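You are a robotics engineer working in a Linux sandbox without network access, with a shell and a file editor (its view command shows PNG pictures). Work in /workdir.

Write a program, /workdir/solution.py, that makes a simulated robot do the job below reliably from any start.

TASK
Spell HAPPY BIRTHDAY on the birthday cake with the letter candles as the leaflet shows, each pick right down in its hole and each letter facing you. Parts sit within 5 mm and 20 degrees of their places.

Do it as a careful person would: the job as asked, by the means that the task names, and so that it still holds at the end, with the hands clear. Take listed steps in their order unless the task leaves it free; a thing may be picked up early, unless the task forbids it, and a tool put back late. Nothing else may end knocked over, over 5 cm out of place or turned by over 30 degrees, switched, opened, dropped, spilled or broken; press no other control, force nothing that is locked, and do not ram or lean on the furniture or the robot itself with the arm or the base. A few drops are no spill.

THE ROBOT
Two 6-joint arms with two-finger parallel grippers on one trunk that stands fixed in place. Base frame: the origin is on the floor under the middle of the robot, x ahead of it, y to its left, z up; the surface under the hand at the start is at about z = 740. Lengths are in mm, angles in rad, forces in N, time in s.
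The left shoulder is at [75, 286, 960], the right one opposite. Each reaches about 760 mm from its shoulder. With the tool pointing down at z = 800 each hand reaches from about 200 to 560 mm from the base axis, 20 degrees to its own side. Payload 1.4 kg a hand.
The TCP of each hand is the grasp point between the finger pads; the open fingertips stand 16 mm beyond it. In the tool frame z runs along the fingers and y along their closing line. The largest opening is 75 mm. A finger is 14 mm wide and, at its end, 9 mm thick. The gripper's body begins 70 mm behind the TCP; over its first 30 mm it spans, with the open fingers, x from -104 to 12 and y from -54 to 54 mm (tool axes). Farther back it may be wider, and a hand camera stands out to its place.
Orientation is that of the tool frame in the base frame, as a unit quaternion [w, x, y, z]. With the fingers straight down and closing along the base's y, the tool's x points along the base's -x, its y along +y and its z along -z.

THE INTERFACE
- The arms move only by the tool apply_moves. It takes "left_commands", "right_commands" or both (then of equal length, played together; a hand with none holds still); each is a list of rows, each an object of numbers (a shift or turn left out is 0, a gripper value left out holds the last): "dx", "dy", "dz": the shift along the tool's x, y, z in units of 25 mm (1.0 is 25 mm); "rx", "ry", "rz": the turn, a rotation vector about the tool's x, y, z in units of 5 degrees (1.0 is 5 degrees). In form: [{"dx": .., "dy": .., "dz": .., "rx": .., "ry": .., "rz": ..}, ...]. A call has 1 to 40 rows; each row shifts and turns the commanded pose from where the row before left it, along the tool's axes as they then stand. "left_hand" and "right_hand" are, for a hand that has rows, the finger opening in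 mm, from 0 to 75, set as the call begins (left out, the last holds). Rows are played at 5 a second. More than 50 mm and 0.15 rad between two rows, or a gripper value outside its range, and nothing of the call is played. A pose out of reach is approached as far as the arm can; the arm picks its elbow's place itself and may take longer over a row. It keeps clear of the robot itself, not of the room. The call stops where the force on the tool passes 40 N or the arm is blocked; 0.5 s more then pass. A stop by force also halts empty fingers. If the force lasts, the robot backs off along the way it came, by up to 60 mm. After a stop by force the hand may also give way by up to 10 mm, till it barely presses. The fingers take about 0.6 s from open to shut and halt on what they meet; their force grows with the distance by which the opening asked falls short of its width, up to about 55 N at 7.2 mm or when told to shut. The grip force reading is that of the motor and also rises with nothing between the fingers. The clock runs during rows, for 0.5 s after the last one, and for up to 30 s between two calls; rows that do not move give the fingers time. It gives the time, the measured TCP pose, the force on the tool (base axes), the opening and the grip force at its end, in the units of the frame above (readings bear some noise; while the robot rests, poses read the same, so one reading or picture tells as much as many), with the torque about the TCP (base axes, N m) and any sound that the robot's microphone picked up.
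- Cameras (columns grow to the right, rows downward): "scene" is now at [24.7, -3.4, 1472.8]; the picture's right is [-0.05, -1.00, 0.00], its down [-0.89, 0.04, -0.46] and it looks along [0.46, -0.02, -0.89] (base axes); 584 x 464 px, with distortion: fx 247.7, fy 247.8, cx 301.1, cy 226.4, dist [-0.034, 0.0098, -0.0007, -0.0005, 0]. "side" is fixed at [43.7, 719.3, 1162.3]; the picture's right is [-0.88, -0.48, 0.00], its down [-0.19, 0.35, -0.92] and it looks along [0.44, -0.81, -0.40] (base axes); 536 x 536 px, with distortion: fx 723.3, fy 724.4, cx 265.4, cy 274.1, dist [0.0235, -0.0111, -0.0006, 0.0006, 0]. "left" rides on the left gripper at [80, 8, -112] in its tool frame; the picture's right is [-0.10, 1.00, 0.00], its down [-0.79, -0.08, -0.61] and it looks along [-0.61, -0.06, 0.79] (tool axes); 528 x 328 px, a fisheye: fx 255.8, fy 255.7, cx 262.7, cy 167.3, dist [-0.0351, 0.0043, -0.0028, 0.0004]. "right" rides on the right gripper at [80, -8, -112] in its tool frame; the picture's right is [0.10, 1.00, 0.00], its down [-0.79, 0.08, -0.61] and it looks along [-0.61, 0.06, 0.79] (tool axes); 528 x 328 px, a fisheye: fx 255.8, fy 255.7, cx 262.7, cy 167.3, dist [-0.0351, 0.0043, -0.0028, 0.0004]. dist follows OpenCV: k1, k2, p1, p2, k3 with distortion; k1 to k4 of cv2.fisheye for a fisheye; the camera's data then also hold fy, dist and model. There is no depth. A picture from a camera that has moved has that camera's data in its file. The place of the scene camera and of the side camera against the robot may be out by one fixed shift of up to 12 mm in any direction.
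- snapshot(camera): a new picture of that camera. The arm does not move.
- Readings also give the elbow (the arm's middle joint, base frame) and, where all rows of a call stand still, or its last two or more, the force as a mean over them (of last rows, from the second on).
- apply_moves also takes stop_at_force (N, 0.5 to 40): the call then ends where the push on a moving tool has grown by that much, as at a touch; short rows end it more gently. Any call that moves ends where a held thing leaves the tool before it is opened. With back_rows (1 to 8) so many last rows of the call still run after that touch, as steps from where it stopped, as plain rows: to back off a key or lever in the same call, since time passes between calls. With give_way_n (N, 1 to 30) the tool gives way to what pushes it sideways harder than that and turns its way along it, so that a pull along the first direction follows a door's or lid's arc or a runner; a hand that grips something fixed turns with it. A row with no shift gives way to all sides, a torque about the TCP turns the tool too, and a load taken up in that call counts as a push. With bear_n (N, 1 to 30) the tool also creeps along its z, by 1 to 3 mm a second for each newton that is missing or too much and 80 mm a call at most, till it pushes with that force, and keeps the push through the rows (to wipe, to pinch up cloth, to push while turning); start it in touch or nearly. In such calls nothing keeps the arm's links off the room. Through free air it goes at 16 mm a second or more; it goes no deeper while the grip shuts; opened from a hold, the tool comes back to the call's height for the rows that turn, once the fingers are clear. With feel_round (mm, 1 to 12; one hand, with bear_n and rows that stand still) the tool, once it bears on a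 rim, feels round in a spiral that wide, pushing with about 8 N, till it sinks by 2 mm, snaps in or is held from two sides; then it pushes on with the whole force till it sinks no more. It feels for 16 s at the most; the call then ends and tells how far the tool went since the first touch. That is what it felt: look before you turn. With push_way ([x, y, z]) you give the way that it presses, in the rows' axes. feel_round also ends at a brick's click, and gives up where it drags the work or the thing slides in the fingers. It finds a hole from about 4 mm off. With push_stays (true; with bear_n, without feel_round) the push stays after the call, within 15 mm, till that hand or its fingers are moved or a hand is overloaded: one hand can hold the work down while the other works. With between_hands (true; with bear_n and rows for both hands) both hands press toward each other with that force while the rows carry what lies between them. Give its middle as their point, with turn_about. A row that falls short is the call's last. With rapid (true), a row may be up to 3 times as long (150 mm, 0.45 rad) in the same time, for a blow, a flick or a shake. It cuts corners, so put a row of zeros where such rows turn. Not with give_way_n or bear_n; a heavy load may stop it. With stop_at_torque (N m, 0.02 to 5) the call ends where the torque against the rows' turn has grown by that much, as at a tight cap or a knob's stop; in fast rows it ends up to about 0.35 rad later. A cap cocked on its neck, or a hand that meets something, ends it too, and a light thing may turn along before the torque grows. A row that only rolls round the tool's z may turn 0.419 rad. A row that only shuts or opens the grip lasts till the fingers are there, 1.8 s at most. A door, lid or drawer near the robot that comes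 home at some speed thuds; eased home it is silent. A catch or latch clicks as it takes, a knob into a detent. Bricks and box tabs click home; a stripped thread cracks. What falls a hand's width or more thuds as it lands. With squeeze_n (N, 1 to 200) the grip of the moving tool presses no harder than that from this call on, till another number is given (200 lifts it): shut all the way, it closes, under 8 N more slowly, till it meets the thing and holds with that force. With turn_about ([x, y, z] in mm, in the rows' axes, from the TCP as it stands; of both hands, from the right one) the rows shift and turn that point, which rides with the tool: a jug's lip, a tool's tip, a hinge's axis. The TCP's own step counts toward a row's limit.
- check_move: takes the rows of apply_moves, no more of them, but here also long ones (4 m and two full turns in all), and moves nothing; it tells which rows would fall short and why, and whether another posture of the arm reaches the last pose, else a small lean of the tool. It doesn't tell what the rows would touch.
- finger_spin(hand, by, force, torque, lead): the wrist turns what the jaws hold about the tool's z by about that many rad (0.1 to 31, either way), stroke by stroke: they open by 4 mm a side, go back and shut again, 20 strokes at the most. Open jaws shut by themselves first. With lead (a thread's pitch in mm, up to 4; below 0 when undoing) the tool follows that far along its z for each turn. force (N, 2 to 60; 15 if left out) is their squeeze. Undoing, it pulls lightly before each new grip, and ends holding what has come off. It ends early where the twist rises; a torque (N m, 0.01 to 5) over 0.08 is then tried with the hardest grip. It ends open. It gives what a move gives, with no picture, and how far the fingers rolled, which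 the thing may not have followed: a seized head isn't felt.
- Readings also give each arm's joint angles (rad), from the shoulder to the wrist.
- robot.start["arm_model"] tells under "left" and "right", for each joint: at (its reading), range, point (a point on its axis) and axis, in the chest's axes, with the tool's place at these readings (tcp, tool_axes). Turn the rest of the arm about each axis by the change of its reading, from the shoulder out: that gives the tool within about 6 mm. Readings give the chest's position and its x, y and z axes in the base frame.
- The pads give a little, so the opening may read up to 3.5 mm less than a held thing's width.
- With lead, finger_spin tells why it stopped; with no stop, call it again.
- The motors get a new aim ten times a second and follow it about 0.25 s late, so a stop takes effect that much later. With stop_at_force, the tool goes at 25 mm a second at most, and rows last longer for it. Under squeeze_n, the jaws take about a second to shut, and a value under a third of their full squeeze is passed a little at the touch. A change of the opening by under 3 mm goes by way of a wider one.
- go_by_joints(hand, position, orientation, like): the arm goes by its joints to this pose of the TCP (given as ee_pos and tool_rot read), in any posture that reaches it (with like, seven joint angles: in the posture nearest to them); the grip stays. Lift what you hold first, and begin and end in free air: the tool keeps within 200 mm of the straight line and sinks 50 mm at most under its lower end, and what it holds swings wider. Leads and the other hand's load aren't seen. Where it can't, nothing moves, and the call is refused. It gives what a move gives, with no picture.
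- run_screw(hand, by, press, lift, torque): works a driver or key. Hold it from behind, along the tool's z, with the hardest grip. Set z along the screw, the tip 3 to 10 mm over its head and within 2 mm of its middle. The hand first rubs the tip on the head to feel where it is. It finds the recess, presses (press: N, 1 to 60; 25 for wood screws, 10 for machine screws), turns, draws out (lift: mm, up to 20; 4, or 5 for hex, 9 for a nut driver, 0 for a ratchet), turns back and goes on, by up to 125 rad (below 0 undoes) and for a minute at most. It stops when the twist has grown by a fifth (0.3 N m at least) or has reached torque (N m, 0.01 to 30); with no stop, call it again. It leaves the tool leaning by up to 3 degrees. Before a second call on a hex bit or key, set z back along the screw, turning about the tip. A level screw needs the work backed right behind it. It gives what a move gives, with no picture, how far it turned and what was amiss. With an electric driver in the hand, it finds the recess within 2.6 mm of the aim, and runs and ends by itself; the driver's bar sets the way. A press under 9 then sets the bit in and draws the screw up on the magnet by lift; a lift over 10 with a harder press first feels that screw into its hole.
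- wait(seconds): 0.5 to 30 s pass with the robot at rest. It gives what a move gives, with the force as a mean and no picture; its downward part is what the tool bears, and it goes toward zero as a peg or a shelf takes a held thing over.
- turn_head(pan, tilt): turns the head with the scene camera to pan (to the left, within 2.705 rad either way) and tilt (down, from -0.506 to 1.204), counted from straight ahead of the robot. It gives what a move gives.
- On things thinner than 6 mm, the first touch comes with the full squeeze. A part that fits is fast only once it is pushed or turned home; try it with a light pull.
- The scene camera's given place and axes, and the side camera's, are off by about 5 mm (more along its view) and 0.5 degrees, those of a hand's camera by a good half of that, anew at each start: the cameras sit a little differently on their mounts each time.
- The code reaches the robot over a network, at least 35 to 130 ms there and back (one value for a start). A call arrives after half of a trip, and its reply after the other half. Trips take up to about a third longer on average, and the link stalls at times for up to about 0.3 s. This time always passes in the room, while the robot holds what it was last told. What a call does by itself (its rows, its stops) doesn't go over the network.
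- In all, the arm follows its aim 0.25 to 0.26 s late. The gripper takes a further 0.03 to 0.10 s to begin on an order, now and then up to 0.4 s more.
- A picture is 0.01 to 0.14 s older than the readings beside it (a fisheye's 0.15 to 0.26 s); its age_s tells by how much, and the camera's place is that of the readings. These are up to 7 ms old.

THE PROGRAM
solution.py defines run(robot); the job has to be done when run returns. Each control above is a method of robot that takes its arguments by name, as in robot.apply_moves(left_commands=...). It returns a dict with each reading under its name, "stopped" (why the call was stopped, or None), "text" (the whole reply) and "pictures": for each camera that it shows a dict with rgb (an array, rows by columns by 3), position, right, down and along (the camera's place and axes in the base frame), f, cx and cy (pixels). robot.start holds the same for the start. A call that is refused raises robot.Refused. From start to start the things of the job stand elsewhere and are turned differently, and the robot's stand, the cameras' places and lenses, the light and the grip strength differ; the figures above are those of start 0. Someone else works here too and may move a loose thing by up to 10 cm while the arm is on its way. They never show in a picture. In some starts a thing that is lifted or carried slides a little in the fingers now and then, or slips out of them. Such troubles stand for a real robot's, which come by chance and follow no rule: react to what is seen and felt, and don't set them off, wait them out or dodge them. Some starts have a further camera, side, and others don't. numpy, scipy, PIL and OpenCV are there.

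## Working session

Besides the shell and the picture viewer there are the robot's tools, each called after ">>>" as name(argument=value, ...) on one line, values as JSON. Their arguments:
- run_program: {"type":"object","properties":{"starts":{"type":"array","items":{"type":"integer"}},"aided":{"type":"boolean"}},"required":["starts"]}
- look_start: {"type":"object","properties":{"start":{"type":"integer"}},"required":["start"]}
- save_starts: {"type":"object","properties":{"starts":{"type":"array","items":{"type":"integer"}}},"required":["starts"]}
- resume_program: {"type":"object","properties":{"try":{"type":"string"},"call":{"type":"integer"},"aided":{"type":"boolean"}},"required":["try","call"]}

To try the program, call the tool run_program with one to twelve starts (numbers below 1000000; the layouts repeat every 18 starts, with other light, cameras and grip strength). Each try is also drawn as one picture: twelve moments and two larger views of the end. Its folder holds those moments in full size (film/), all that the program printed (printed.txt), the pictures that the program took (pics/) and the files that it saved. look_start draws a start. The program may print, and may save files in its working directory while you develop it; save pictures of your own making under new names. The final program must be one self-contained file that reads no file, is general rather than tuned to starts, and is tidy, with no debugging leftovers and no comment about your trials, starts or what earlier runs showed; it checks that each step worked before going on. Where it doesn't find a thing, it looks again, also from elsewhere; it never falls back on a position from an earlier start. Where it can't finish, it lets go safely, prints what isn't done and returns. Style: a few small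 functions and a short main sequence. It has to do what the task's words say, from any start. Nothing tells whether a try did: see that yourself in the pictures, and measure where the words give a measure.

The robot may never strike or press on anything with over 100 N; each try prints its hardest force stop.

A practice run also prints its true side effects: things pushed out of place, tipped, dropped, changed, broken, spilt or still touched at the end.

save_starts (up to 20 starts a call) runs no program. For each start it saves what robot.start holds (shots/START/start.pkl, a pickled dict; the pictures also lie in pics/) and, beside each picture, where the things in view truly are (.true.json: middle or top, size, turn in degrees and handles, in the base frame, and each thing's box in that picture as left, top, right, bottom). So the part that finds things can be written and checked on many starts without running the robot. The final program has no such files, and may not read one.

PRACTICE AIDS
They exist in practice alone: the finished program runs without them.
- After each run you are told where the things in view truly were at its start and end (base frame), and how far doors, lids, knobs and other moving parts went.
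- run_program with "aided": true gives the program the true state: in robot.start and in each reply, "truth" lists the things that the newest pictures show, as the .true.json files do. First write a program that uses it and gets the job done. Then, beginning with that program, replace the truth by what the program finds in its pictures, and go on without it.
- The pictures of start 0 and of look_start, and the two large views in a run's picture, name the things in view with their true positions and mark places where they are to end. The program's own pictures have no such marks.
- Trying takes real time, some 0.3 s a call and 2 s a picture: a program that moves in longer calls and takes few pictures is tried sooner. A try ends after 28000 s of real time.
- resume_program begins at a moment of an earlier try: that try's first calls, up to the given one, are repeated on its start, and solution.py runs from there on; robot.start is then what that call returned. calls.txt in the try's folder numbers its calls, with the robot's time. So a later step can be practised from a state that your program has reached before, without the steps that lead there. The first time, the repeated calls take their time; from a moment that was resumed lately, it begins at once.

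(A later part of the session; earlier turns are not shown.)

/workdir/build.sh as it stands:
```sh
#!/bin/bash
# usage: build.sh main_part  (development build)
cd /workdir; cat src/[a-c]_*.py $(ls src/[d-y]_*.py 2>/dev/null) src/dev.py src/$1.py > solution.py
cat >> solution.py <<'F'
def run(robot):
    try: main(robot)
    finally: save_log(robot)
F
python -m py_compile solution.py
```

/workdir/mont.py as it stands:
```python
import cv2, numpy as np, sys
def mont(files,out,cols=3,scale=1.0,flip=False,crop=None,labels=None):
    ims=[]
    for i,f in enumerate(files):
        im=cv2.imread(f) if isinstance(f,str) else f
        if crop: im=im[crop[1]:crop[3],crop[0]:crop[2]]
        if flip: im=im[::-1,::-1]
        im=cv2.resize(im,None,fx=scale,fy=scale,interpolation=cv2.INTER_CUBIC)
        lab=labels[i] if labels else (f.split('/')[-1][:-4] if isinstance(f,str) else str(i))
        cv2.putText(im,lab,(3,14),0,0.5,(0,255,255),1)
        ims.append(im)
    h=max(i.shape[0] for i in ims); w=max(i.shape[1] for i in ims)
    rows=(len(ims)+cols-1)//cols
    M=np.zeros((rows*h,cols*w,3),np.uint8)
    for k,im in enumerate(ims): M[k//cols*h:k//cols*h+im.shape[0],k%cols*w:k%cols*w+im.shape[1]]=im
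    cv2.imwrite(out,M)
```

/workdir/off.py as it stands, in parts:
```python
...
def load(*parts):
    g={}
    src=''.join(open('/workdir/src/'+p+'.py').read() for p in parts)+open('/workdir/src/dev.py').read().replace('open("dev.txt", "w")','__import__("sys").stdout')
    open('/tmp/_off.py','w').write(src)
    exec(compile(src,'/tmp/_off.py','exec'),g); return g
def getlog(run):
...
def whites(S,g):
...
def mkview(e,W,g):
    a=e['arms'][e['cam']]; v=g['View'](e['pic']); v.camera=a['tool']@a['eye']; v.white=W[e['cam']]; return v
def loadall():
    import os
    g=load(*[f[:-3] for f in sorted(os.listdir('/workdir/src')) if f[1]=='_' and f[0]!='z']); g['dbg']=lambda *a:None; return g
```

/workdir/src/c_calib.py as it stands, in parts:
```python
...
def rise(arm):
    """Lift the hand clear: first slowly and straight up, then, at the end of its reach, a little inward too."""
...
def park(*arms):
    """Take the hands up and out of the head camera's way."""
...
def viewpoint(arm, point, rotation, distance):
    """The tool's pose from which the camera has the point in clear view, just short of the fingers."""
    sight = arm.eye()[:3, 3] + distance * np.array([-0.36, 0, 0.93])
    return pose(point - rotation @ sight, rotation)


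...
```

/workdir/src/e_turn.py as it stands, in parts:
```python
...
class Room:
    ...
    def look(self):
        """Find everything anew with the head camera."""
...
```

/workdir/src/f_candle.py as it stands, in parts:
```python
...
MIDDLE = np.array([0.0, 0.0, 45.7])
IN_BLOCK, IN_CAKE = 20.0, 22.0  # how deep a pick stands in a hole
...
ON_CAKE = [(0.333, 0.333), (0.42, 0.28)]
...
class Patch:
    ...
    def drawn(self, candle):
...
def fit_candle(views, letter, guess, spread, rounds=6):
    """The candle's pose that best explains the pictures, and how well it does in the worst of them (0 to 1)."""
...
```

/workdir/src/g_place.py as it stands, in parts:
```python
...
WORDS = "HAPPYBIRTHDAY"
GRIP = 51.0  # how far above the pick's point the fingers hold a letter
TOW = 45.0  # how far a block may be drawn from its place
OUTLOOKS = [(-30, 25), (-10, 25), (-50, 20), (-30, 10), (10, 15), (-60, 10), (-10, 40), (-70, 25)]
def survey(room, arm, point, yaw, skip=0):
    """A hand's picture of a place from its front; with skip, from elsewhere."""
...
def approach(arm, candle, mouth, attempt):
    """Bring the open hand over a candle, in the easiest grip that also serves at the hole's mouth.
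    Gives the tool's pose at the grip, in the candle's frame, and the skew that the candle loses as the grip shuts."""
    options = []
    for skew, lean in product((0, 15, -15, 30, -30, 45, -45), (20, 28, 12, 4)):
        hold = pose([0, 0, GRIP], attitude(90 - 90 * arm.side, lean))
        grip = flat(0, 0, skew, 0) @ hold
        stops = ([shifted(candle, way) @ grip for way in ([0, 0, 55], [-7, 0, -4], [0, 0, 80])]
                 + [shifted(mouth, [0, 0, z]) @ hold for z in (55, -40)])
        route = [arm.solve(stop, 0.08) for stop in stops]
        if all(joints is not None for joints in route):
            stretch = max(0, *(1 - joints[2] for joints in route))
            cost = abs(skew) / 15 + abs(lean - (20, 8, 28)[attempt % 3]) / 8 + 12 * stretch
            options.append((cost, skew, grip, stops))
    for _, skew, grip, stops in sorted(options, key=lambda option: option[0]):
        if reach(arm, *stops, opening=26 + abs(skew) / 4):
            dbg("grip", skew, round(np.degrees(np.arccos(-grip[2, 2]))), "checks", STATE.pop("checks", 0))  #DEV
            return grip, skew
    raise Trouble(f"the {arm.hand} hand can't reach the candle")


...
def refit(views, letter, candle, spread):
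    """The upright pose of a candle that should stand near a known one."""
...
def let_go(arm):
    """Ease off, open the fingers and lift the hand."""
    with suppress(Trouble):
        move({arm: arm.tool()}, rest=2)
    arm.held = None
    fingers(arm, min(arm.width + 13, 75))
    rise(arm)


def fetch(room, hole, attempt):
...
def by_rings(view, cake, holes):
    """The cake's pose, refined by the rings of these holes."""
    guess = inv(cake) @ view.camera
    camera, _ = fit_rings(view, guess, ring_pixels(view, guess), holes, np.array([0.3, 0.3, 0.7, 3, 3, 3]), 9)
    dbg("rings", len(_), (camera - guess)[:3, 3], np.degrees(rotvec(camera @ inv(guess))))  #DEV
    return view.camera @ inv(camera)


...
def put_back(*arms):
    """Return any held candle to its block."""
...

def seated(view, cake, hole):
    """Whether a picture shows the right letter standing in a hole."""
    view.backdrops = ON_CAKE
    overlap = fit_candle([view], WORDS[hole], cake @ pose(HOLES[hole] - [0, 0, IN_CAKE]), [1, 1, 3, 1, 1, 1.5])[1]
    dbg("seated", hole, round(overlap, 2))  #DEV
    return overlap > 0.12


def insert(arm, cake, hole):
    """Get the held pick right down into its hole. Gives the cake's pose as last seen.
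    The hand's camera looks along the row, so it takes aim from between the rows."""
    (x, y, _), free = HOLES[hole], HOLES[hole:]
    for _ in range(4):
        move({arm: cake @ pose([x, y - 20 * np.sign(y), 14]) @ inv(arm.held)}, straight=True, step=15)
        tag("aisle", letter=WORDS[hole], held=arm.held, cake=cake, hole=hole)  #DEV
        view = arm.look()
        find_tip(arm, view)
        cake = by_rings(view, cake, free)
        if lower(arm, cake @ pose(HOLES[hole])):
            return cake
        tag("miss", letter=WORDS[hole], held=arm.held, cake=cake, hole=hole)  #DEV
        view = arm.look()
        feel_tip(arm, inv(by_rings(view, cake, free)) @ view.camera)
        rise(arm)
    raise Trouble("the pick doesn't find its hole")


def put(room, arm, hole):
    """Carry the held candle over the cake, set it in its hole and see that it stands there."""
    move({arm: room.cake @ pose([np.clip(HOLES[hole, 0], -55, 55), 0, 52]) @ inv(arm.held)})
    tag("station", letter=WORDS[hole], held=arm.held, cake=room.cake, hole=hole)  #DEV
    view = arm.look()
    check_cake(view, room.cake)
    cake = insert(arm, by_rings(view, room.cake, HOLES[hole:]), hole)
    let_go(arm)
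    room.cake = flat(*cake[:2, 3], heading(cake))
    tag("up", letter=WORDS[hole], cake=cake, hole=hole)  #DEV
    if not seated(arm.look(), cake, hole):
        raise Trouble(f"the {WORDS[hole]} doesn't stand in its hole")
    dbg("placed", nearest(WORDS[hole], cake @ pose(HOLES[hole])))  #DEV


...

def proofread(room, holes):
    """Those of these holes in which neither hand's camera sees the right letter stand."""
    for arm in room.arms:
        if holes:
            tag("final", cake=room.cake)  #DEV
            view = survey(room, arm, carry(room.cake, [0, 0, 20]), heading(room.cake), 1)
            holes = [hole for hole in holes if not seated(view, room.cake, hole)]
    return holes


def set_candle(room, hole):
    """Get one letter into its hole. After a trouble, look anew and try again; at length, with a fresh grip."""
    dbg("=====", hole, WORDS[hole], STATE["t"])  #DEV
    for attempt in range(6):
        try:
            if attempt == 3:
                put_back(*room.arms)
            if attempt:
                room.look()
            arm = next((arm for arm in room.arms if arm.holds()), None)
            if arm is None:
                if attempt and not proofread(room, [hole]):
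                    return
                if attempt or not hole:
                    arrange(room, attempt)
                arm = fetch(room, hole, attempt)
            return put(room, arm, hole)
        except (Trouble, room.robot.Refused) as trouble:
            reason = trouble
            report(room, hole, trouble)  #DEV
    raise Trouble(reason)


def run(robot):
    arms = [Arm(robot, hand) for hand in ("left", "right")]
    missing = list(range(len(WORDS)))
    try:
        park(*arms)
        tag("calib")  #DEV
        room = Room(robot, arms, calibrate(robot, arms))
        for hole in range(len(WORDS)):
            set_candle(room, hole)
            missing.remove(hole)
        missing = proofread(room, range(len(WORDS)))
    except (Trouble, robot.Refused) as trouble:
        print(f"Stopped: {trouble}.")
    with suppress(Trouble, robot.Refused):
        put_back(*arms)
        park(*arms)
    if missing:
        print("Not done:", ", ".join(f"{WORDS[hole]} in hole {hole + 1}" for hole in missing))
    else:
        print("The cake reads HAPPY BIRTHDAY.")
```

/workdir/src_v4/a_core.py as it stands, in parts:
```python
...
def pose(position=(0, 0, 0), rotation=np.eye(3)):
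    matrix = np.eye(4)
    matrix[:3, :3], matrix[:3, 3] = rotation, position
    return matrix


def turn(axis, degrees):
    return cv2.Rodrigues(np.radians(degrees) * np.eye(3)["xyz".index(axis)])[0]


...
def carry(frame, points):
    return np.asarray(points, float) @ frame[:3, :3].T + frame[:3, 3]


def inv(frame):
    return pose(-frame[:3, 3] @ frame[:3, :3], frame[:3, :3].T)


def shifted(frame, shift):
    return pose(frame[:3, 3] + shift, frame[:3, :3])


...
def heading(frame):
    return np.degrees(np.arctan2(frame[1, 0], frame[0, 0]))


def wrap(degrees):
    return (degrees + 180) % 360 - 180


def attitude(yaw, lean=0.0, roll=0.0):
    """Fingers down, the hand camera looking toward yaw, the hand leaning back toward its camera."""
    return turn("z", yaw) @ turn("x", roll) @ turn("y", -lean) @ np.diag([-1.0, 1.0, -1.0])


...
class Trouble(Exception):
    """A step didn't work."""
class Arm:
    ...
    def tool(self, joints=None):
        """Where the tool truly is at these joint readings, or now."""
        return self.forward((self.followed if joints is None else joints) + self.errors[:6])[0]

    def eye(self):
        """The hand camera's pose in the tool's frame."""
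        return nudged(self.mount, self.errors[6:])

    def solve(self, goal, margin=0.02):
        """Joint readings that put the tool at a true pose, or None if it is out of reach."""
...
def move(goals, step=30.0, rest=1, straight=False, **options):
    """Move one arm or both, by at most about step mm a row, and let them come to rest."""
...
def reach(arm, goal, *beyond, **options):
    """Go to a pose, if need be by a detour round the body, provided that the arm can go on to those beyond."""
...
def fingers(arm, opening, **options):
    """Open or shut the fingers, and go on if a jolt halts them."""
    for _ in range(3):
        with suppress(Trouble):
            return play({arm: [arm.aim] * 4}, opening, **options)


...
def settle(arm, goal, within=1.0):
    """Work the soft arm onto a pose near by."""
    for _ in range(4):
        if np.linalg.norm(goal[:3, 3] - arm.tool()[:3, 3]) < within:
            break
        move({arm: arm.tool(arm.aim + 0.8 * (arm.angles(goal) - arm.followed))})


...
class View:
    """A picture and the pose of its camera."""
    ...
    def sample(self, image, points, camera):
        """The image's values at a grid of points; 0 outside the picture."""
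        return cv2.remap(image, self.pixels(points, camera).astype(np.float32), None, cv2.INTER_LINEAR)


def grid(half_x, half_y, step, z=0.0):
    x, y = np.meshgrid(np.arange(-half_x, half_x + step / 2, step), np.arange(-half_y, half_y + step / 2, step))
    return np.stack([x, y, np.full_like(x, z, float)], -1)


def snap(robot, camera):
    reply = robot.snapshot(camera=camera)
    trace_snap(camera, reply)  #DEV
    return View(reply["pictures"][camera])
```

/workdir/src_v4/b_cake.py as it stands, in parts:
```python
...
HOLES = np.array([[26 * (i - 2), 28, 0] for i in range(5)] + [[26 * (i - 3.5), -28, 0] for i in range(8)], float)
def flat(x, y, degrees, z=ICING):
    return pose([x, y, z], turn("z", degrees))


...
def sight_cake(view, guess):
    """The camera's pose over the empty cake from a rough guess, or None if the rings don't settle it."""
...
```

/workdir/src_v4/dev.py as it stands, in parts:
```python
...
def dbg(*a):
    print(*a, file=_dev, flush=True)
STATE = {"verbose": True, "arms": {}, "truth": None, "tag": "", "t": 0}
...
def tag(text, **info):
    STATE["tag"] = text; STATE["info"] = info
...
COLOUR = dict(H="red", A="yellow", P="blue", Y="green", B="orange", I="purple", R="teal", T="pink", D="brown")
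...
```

```bash
cd /workdir && cat > an50.py <<'F'
# in-hand error per letter: true minus model (x along the writing, z), and the true offset of the candle from the TCP along the writing
from off import *
import numpy as np
g=loadall(); globals().update({k:v for k,v in g.items() if k[0]!='_'})
R={}
for run in sorted(os.path.basename(d) for p in sys.argv[1:] for d in glob.glob('runs/'+p+'*')):
    st,S,L=getlog(run); done=set()
    for e in S:
        if e['tag']=='station' and e['truth'] and e['cam']!='scene' and e['info']['hole'] not in done:
            a=e['arms'][e['cam']]; i=e['info']; c=a['tool']@i['held']; done.add(i['hole'])
            ck=[t for t in e['truth'] if 'birthday' in t['name']]
            ts=[t for t in e['truth'] if COLOUR[i['letter']]+' letter' in t['name']]
            if not ck or not ts: continue
            tc=flat(*ck[0]['centre'][:2],ck[0]['yaw']); t=max(ts,key=lambda t:t['centre'][2])
            if t['centre'][2]<840: continue
            v=mkview(e,{e['cam']:a['white']},g); cake=by_rings(v,i['cake'],HOLES[i['hole']:])
            true=carry(inv(tc),t['centre']); true[2]+=0; mod=carry(inv(cake)@c,[0,0,29.5]); tcp=carry(inv(cake),a['tool'][:3,3])
            R.setdefault(i['hole'],[]).append([*(true-mod),(true-tcp)[0],t['tilt']])
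for h in sorted(R):
    r=np.array(R[h]); print(WORDS[h],h,len(r),'mean',r.mean(0),'sd',r.std(0),'min',r.min(0),'max',r.max(0))
F
python an50.py 019 020 021 025
```

```text
H 0 24 mean [-1.3 -1.4  2.3 -1.1  1.3] sd [0.9 0.6 1.  1.  0.8] min [-2.9 -2.3  0.1 -3.   0. ] max [1.1 0.  4.  1.  3. ]
A 1 24 mean [ 0.9 -1.5  1.7  1.7  1.3] sd [1.2 0.5 1.3 1.2 0.8] min [-1.8 -2.3 -0.4 -1.   0. ] max [ 3.4 -0.4  3.9  3.8  3. ]
P 2 24 mean [-0.3 -1.2  3.4  0.   1.6] sd [1.1 0.4 0.9 0.9 0.7] min [-2.2 -2.   1.6 -1.7  0. ] max [ 2.5 -0.3  5.   1.6  3. ]
P 3 22 mean [ 1.4 -1.8  3.   0.6  2.6] sd [1.5 0.4 1.8 1.7 0.8] min [-0.9 -2.4 -0.5 -2.1  1. ] max [ 4.4 -0.8  6.7  3.7  4. ]
Y 4 22 mean [ 2.4 -1.3  1.2  2.9  1.5] sd [1.6 0.4 1.1 1.5 1.2] min [-0.3 -2.3 -1.1 -0.3  0. ] max [ 6.1 -0.4  2.9  5.7  5. ]
B 5 22 mean [-0.8 -1.4  3.1 -0.2  1.5] sd [1.1 0.5 1.2 1.1 0.8] min [-3.8 -2.6  0.5 -2.1  0. ] max [ 1.1 -0.5  4.9  2.2  3. ]
I 6 22 mean [-1.3 -1.5  1.9 -1.2  2.5] sd [1.1 0.5 1.3 1.1 0.8] min [-3.3 -2.9 -2.3 -3.7  0. ] max [ 1.2 -0.6  4.1  0.7  4. ]
R 7 22 mean [-0.6 -1.4  2.6 -0.6  1.7] sd [1.1 0.5 1.4 0.8 0.8] min [-2.5 -2.6 -0.2 -2.7  1. ] max [ 1.1 -0.5  6.   0.7  4. ]
T 8 22 mean [ 0.4 -1.6  3.   0.2  2.4] sd [0.9 0.3 1.4 0.9 1.1] min [-1.5 -2.2  0.4 -1.3  1. ] max [ 2.7 -1.   6.2  2.7  5. ]
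H 9 22 mean [-2.  -1.5  0.3 -2.3  1.3] sd [1.3 0.4 1.2 1.3 0.5] min [-5.7 -2.5 -1.6 -6.   1. ] max [ 0.5 -0.8  2.7  0.5  3. ]
D 10 22 mean [-0.3 -1.5  2.8 -0.5  2.1] sd [1.8 0.5 2.1 1.7 0.9] min [-4.8 -2.5 -1.2 -3.6  0. ] max [ 3.5 -0.7  6.2  2.8  4. ]
A 11 22 mean [ 2.2 -1.5  2.7  2.   2.2] sd [1.8 0.6 1.5 1.8 1. ] min [-0.5 -2.6  0.1 -1.   0. ] max [ 5.9 -0.5  6.4  5.9  4. ]
Y 12 22 mean [ 0.6 -1.5  1.2  0.4  2.1] sd [1.1 0.5 1.2 0.9 0.6] min [-1.6 -2.4 -1.9 -1.3  1. ] max [ 2.4 -0.8  2.9  1.8  3. ]
```

```bash
cd /workdir && cat > an51.py <<'F'
# data set of grasps: the three views, and the true candle position in the frame that the grasp used
from off import *
import numpy as np
g=loadall(); globals().update({k:v for k,v in g.items() if k[0]!='_'})
D=[]
for run in sorted(os.path.basename(d) for p in sys.argv[1:] for d in glob.glob('runs/'+p+'*')):
    st,S,L=getlog(run)
    for k,e in enumerate(S):
        if e['tag']=='station' and e['truth'] and e['cam']!='scene' and [x['tag'] for x in S[k-3:k]]==['survey','above','at']:
            a=e['arms'][e['cam']]; i=e['info']; c=a['tool']@i['held']
            ck=[t for t in e['truth'] if 'birthday' in t['name']]
            ts=[t for t in e['truth'] if COLOUR[i['letter']]+' letter' in t['name']]
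            if not ck or not ts: continue
            tc=flat(*ck[0]['centre'][:2],ck[0]['yaw']); t=max(ts,key=lambda t:t['centre'][2])
            if t['centre'][2]<840: continue
            W={e['cam']:a['white']}; v=mkview(e,W,g); cake=by_rings(v,i['cake'],HOLES[i['hole']:])
            err=carry(inv(tc),t['centre'])-carry(inv(cake)@c,[0,0,29.5])
            f,ab,at=[mkview(x,W,g) for x in S[k-3:k]]; l=i['letter']
            c1=refit([f,ab],l,S[k-2]['info']['candle'],[1,1,3,6,6,6]); c2=refit([ab,at],l,c1,[1,1,2,2,2,2])
            true=c2@pose([err[0],0,err[2]])
            D.append(dict(run=run,hole=i['hole'],letter=l,S=[{q:x[q] for q in('cam','pic','arms','info')} for x in S[k-3:k]],W=W,true=true,c0=S[k-2]['info']['candle'],c1=c1,c2=c2))
pickle.dump(D,open('grasps.pkl','wb'))
for h in range(13):
    d=[x for x in D if x['hole']==h]
    print(WORDS[h],len(d),'true z',np.mean([x['true'][2,3] for x in d]).round(1),np.std([x['true'][2,3] for x in d]).round(1),*[f"{n} {np.mean(r,0)} {np.std(r,0)}" for n in('c0','c1','c2') for r in[np.array([(inv(x['true'])@x[n])[[0,2],3] for x in d])]])
F
time python an51.py 019 020 021 025; nproc
```

```text
H 24 true z 749.6 1.6 c0 [ 1.5 -0.8] [1.1 1.4] c1 [ 0.7 -0.8] [1.  1.2] c2 [ 1.3 -2.3] [0.9 1. ]
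A 24 true z 750.1 1.4 c0 [-1.6 -1.3] [1.  1.1] c1 [-2.4 -0.6] [1.2 1.5] c2 [-0.9 -1.7] [1.2 1.3]
P 24 true z 750.0 1.3 c0 [ 0.4 -1.7] [1. 1.] c1 [-0.8 -1.7] [0.9 1.2] c2 [ 0.3 -3.4] [1.1 0.9]
P 22 true z 748.8 1.3 c0 [4.  0.8] [1.4 1.5] c1 [ 0.4 -1.8] [1.7 2.1] c2 [-1.4 -3. ] [1.5 1.8]
Y 22 true z 750.1 1.4 c0 [-2.2 -0.7] [1.4 1.3] c1 [-3.7  1.1] [1.8 1.5] c2 [-2.4 -1.2] [1.6 1.1]
B 22 true z 749.6 1.7 c0 [-0.8 -2. ] [1.5 1.7] c1 [-0.3 -2.9] [1.2 1.7] c2 [ 0.8 -3.1] [1.1 1.2]
I 22 true z 749.2 1.5 c0 [1.2 1.2] [1.1 1.5] c1 [0.8 1.5] [1.  1.8] c2 [ 1.3 -1.9] [1.1 1.3]
R 22 true z 750.4 1.8 c0 [ 1.3 -1.3] [1.1 1.8] c1 [ 0.2 -0. ] [0.9 1.7] c2 [ 0.6 -2.6] [1.1 1.4]
T 22 true z 748.7 1.0 c0 [0.6 1.1] [1.2 0.9] c1 [ 0.  -0.5] [1.  1.9] c2 [-0.4 -3. ] [0.9 1.4]
H 22 true z 748.7 1.1 c0 [2.5 1.1] [1.2 1.1] c1 [2.7 1.2] [1.3 1.8] c2 [ 2.  -0.3] [1.3 1.2]
D 22 true z 748.9 0.9 c0 [ 3.2 -0.1] [1.4 1. ] c1 [ 2.5 -0.8] [1.8 2.5] c2 [ 0.3 -2.8] [1.8 2.1]
A 22 true z 748.4 1.7 c0 [-0.7  0.3] [1.5 1.8] c1 [-1.7 -1.8] [1.8 2.6] c2 [-2.2 -2.7] [1.8 1.5]
Y 22 true z 748.9 1.3 c0 [-0.7  1.2] [1.  1.3] c1 [-0.5  1.4] [1.1 1.8] c2 [-0.6 -1.2] [1.1 1.2]
2
real	4m8.506s
user	5m46.867s
sys	0m3.806s
```

```bash
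cd /workdir && cat > an52.py <<'F'
from off import *
import numpy as np
from multiprocessing import Pool
g=loadall(); globals().update({k:v for k,v in g.items() if k[0]!='_'}); cv2.setNumThreads(1)
D=pickle.load(open('grasps.pkl','rb'))
def lev(c,z=749.5): c=c.copy(); c[2,3]=z; return c
def one(d):
    f,ab,at=[mkview(x,d['W'],g) for x in d['S']]; l=d['letter']; out={}
    def R(v,c,s):
        c,o=fit_candle(v,l,c,s); return flat(*carry(c,MIDDLE)[:2],heading(c),c[2,3])
    out['old']=d['c2']
    c1=R([f,ab],lev(d['c0']),[1,1,3,6,6,0.2]); out['z1']=c1
    out['z2']=R([ab,at],lev(c1),[1,1,2,2,2,0.2])
    out['z3']=R([f,ab,at],lev(c1),[1,1,2,2,2,0.2])
    out['f3']=R([f,ab,at],d['c1'],[1,1,2,2,2,2])
    out['zat']=R([at],lev(c1),[1,1,2,2,2,0.1])
    return {k:(inv(d['true'])@c)[[0,2],3] for k,c in out.items()}
with Pool(2) as p: O=p.map(one,D,chunksize=8)
for k in O[0]:
    r=np.array([o[k] for o in O]); print(k,'mean',r.mean(0),'sd',r.std(0),'absmax',np.abs(r).max(0),'x per hole',*[f"{WORDS[h]}{r[m,0].mean():+.1f}/{r[m,0].std():.1f}" for h in range(13) for m in[np.array([d['hole']==h for d in D])]])
F
time OMP_NUM_THREADS=1 OPENBLAS_NUM_THREADS=1 python an52.py
```

```text
old mean [-0.1 -2.2] sd [1.9 1.6] absmax [6.1 6.7] x per hole H+1.3/0.9 A-0.9/1.2 P+0.3/1.1 P-1.4/1.5 Y-2.4/1.6 B+0.8/1.1 I+1.3/1.1 R+0.6/1.1 T-0.4/0.9 H+2.0/1.3 D+0.3/1.8 A-2.2/1.8 Y-0.6/1.1
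z1 mean [-0.   0.1] sd [2.1 1.5] absmax [7. 6.] x per hole H+0.6/1.0 A-2.5/0.7 P-1.0/0.9 P+1.7/1.2 Y-3.0/1.5 B-1.4/0.9 I+0.7/1.1 R+0.4/1.0 T+0.3/1.0 H+2.6/1.2 D+3.2/1.2 A-0.8/1.7 Y-0.7/1.0
z2 mean [0.3 0.1] sd [2.4 1.5] absmax [6.8 6. ] x per hole H-0.4/1.2 A-1.9/0.8 P-2.1/1.4 P+1.9/1.1 Y-2.9/1.7 B-1.9/1.0 I+2.9/1.2 R-0.8/1.5 T+2.5/1.0 H+2.9/1.1 D+2.8/1.4 A+0.9/1.7 Y+0.8/1.2
z3 mean [0.  0.1] sd [2.2 1.5] absmax [7.4 5.8] x per hole H+0.5/1.0 A-2.6/0.7 P-1.2/1.0 P+1.8/1.2 Y-3.2/1.4 B-1.4/0.9 I+0.9/1.1 R+0.2/1.0 T+0.5/1.0 H+2.8/1.1 D+3.4/1.2 A-0.6/1.7 Y-0.3/1.0
f3 mean [-0.2 -0.9] sd [2.2 2. ] absmax [7.6 7.3] x per hole H+0.7/1.0 A-2.6/1.4 P-0.8/1.0 P+0.2/1.6 Y-3.6/1.6 B-0.5/1.3 I+0.9/1.0 R+0.2/1.0 T+0.0/0.9 H+2.6/1.3 D+2.5/1.9 A-1.6/1.8 Y-0.4/1.1
zat mean [0.7 0.1] sd [3.4 1.6] absmax [9.2 6.1] x per hole H-1.0/1.3 A-2.4/0.9 P-2.7/1.8 P+4.2/1.2 Y-4.1/1.6 B-2.4/1.0 I+4.5/1.3 R-1.4/1.6 T+4.3/1.5 H+3.7/1.2 D+4.0/1.4 A+1.6/2.1 Y+2.0/1.4
real	1m56.954s
user	3m45.827s
sys	0m3.117s
```

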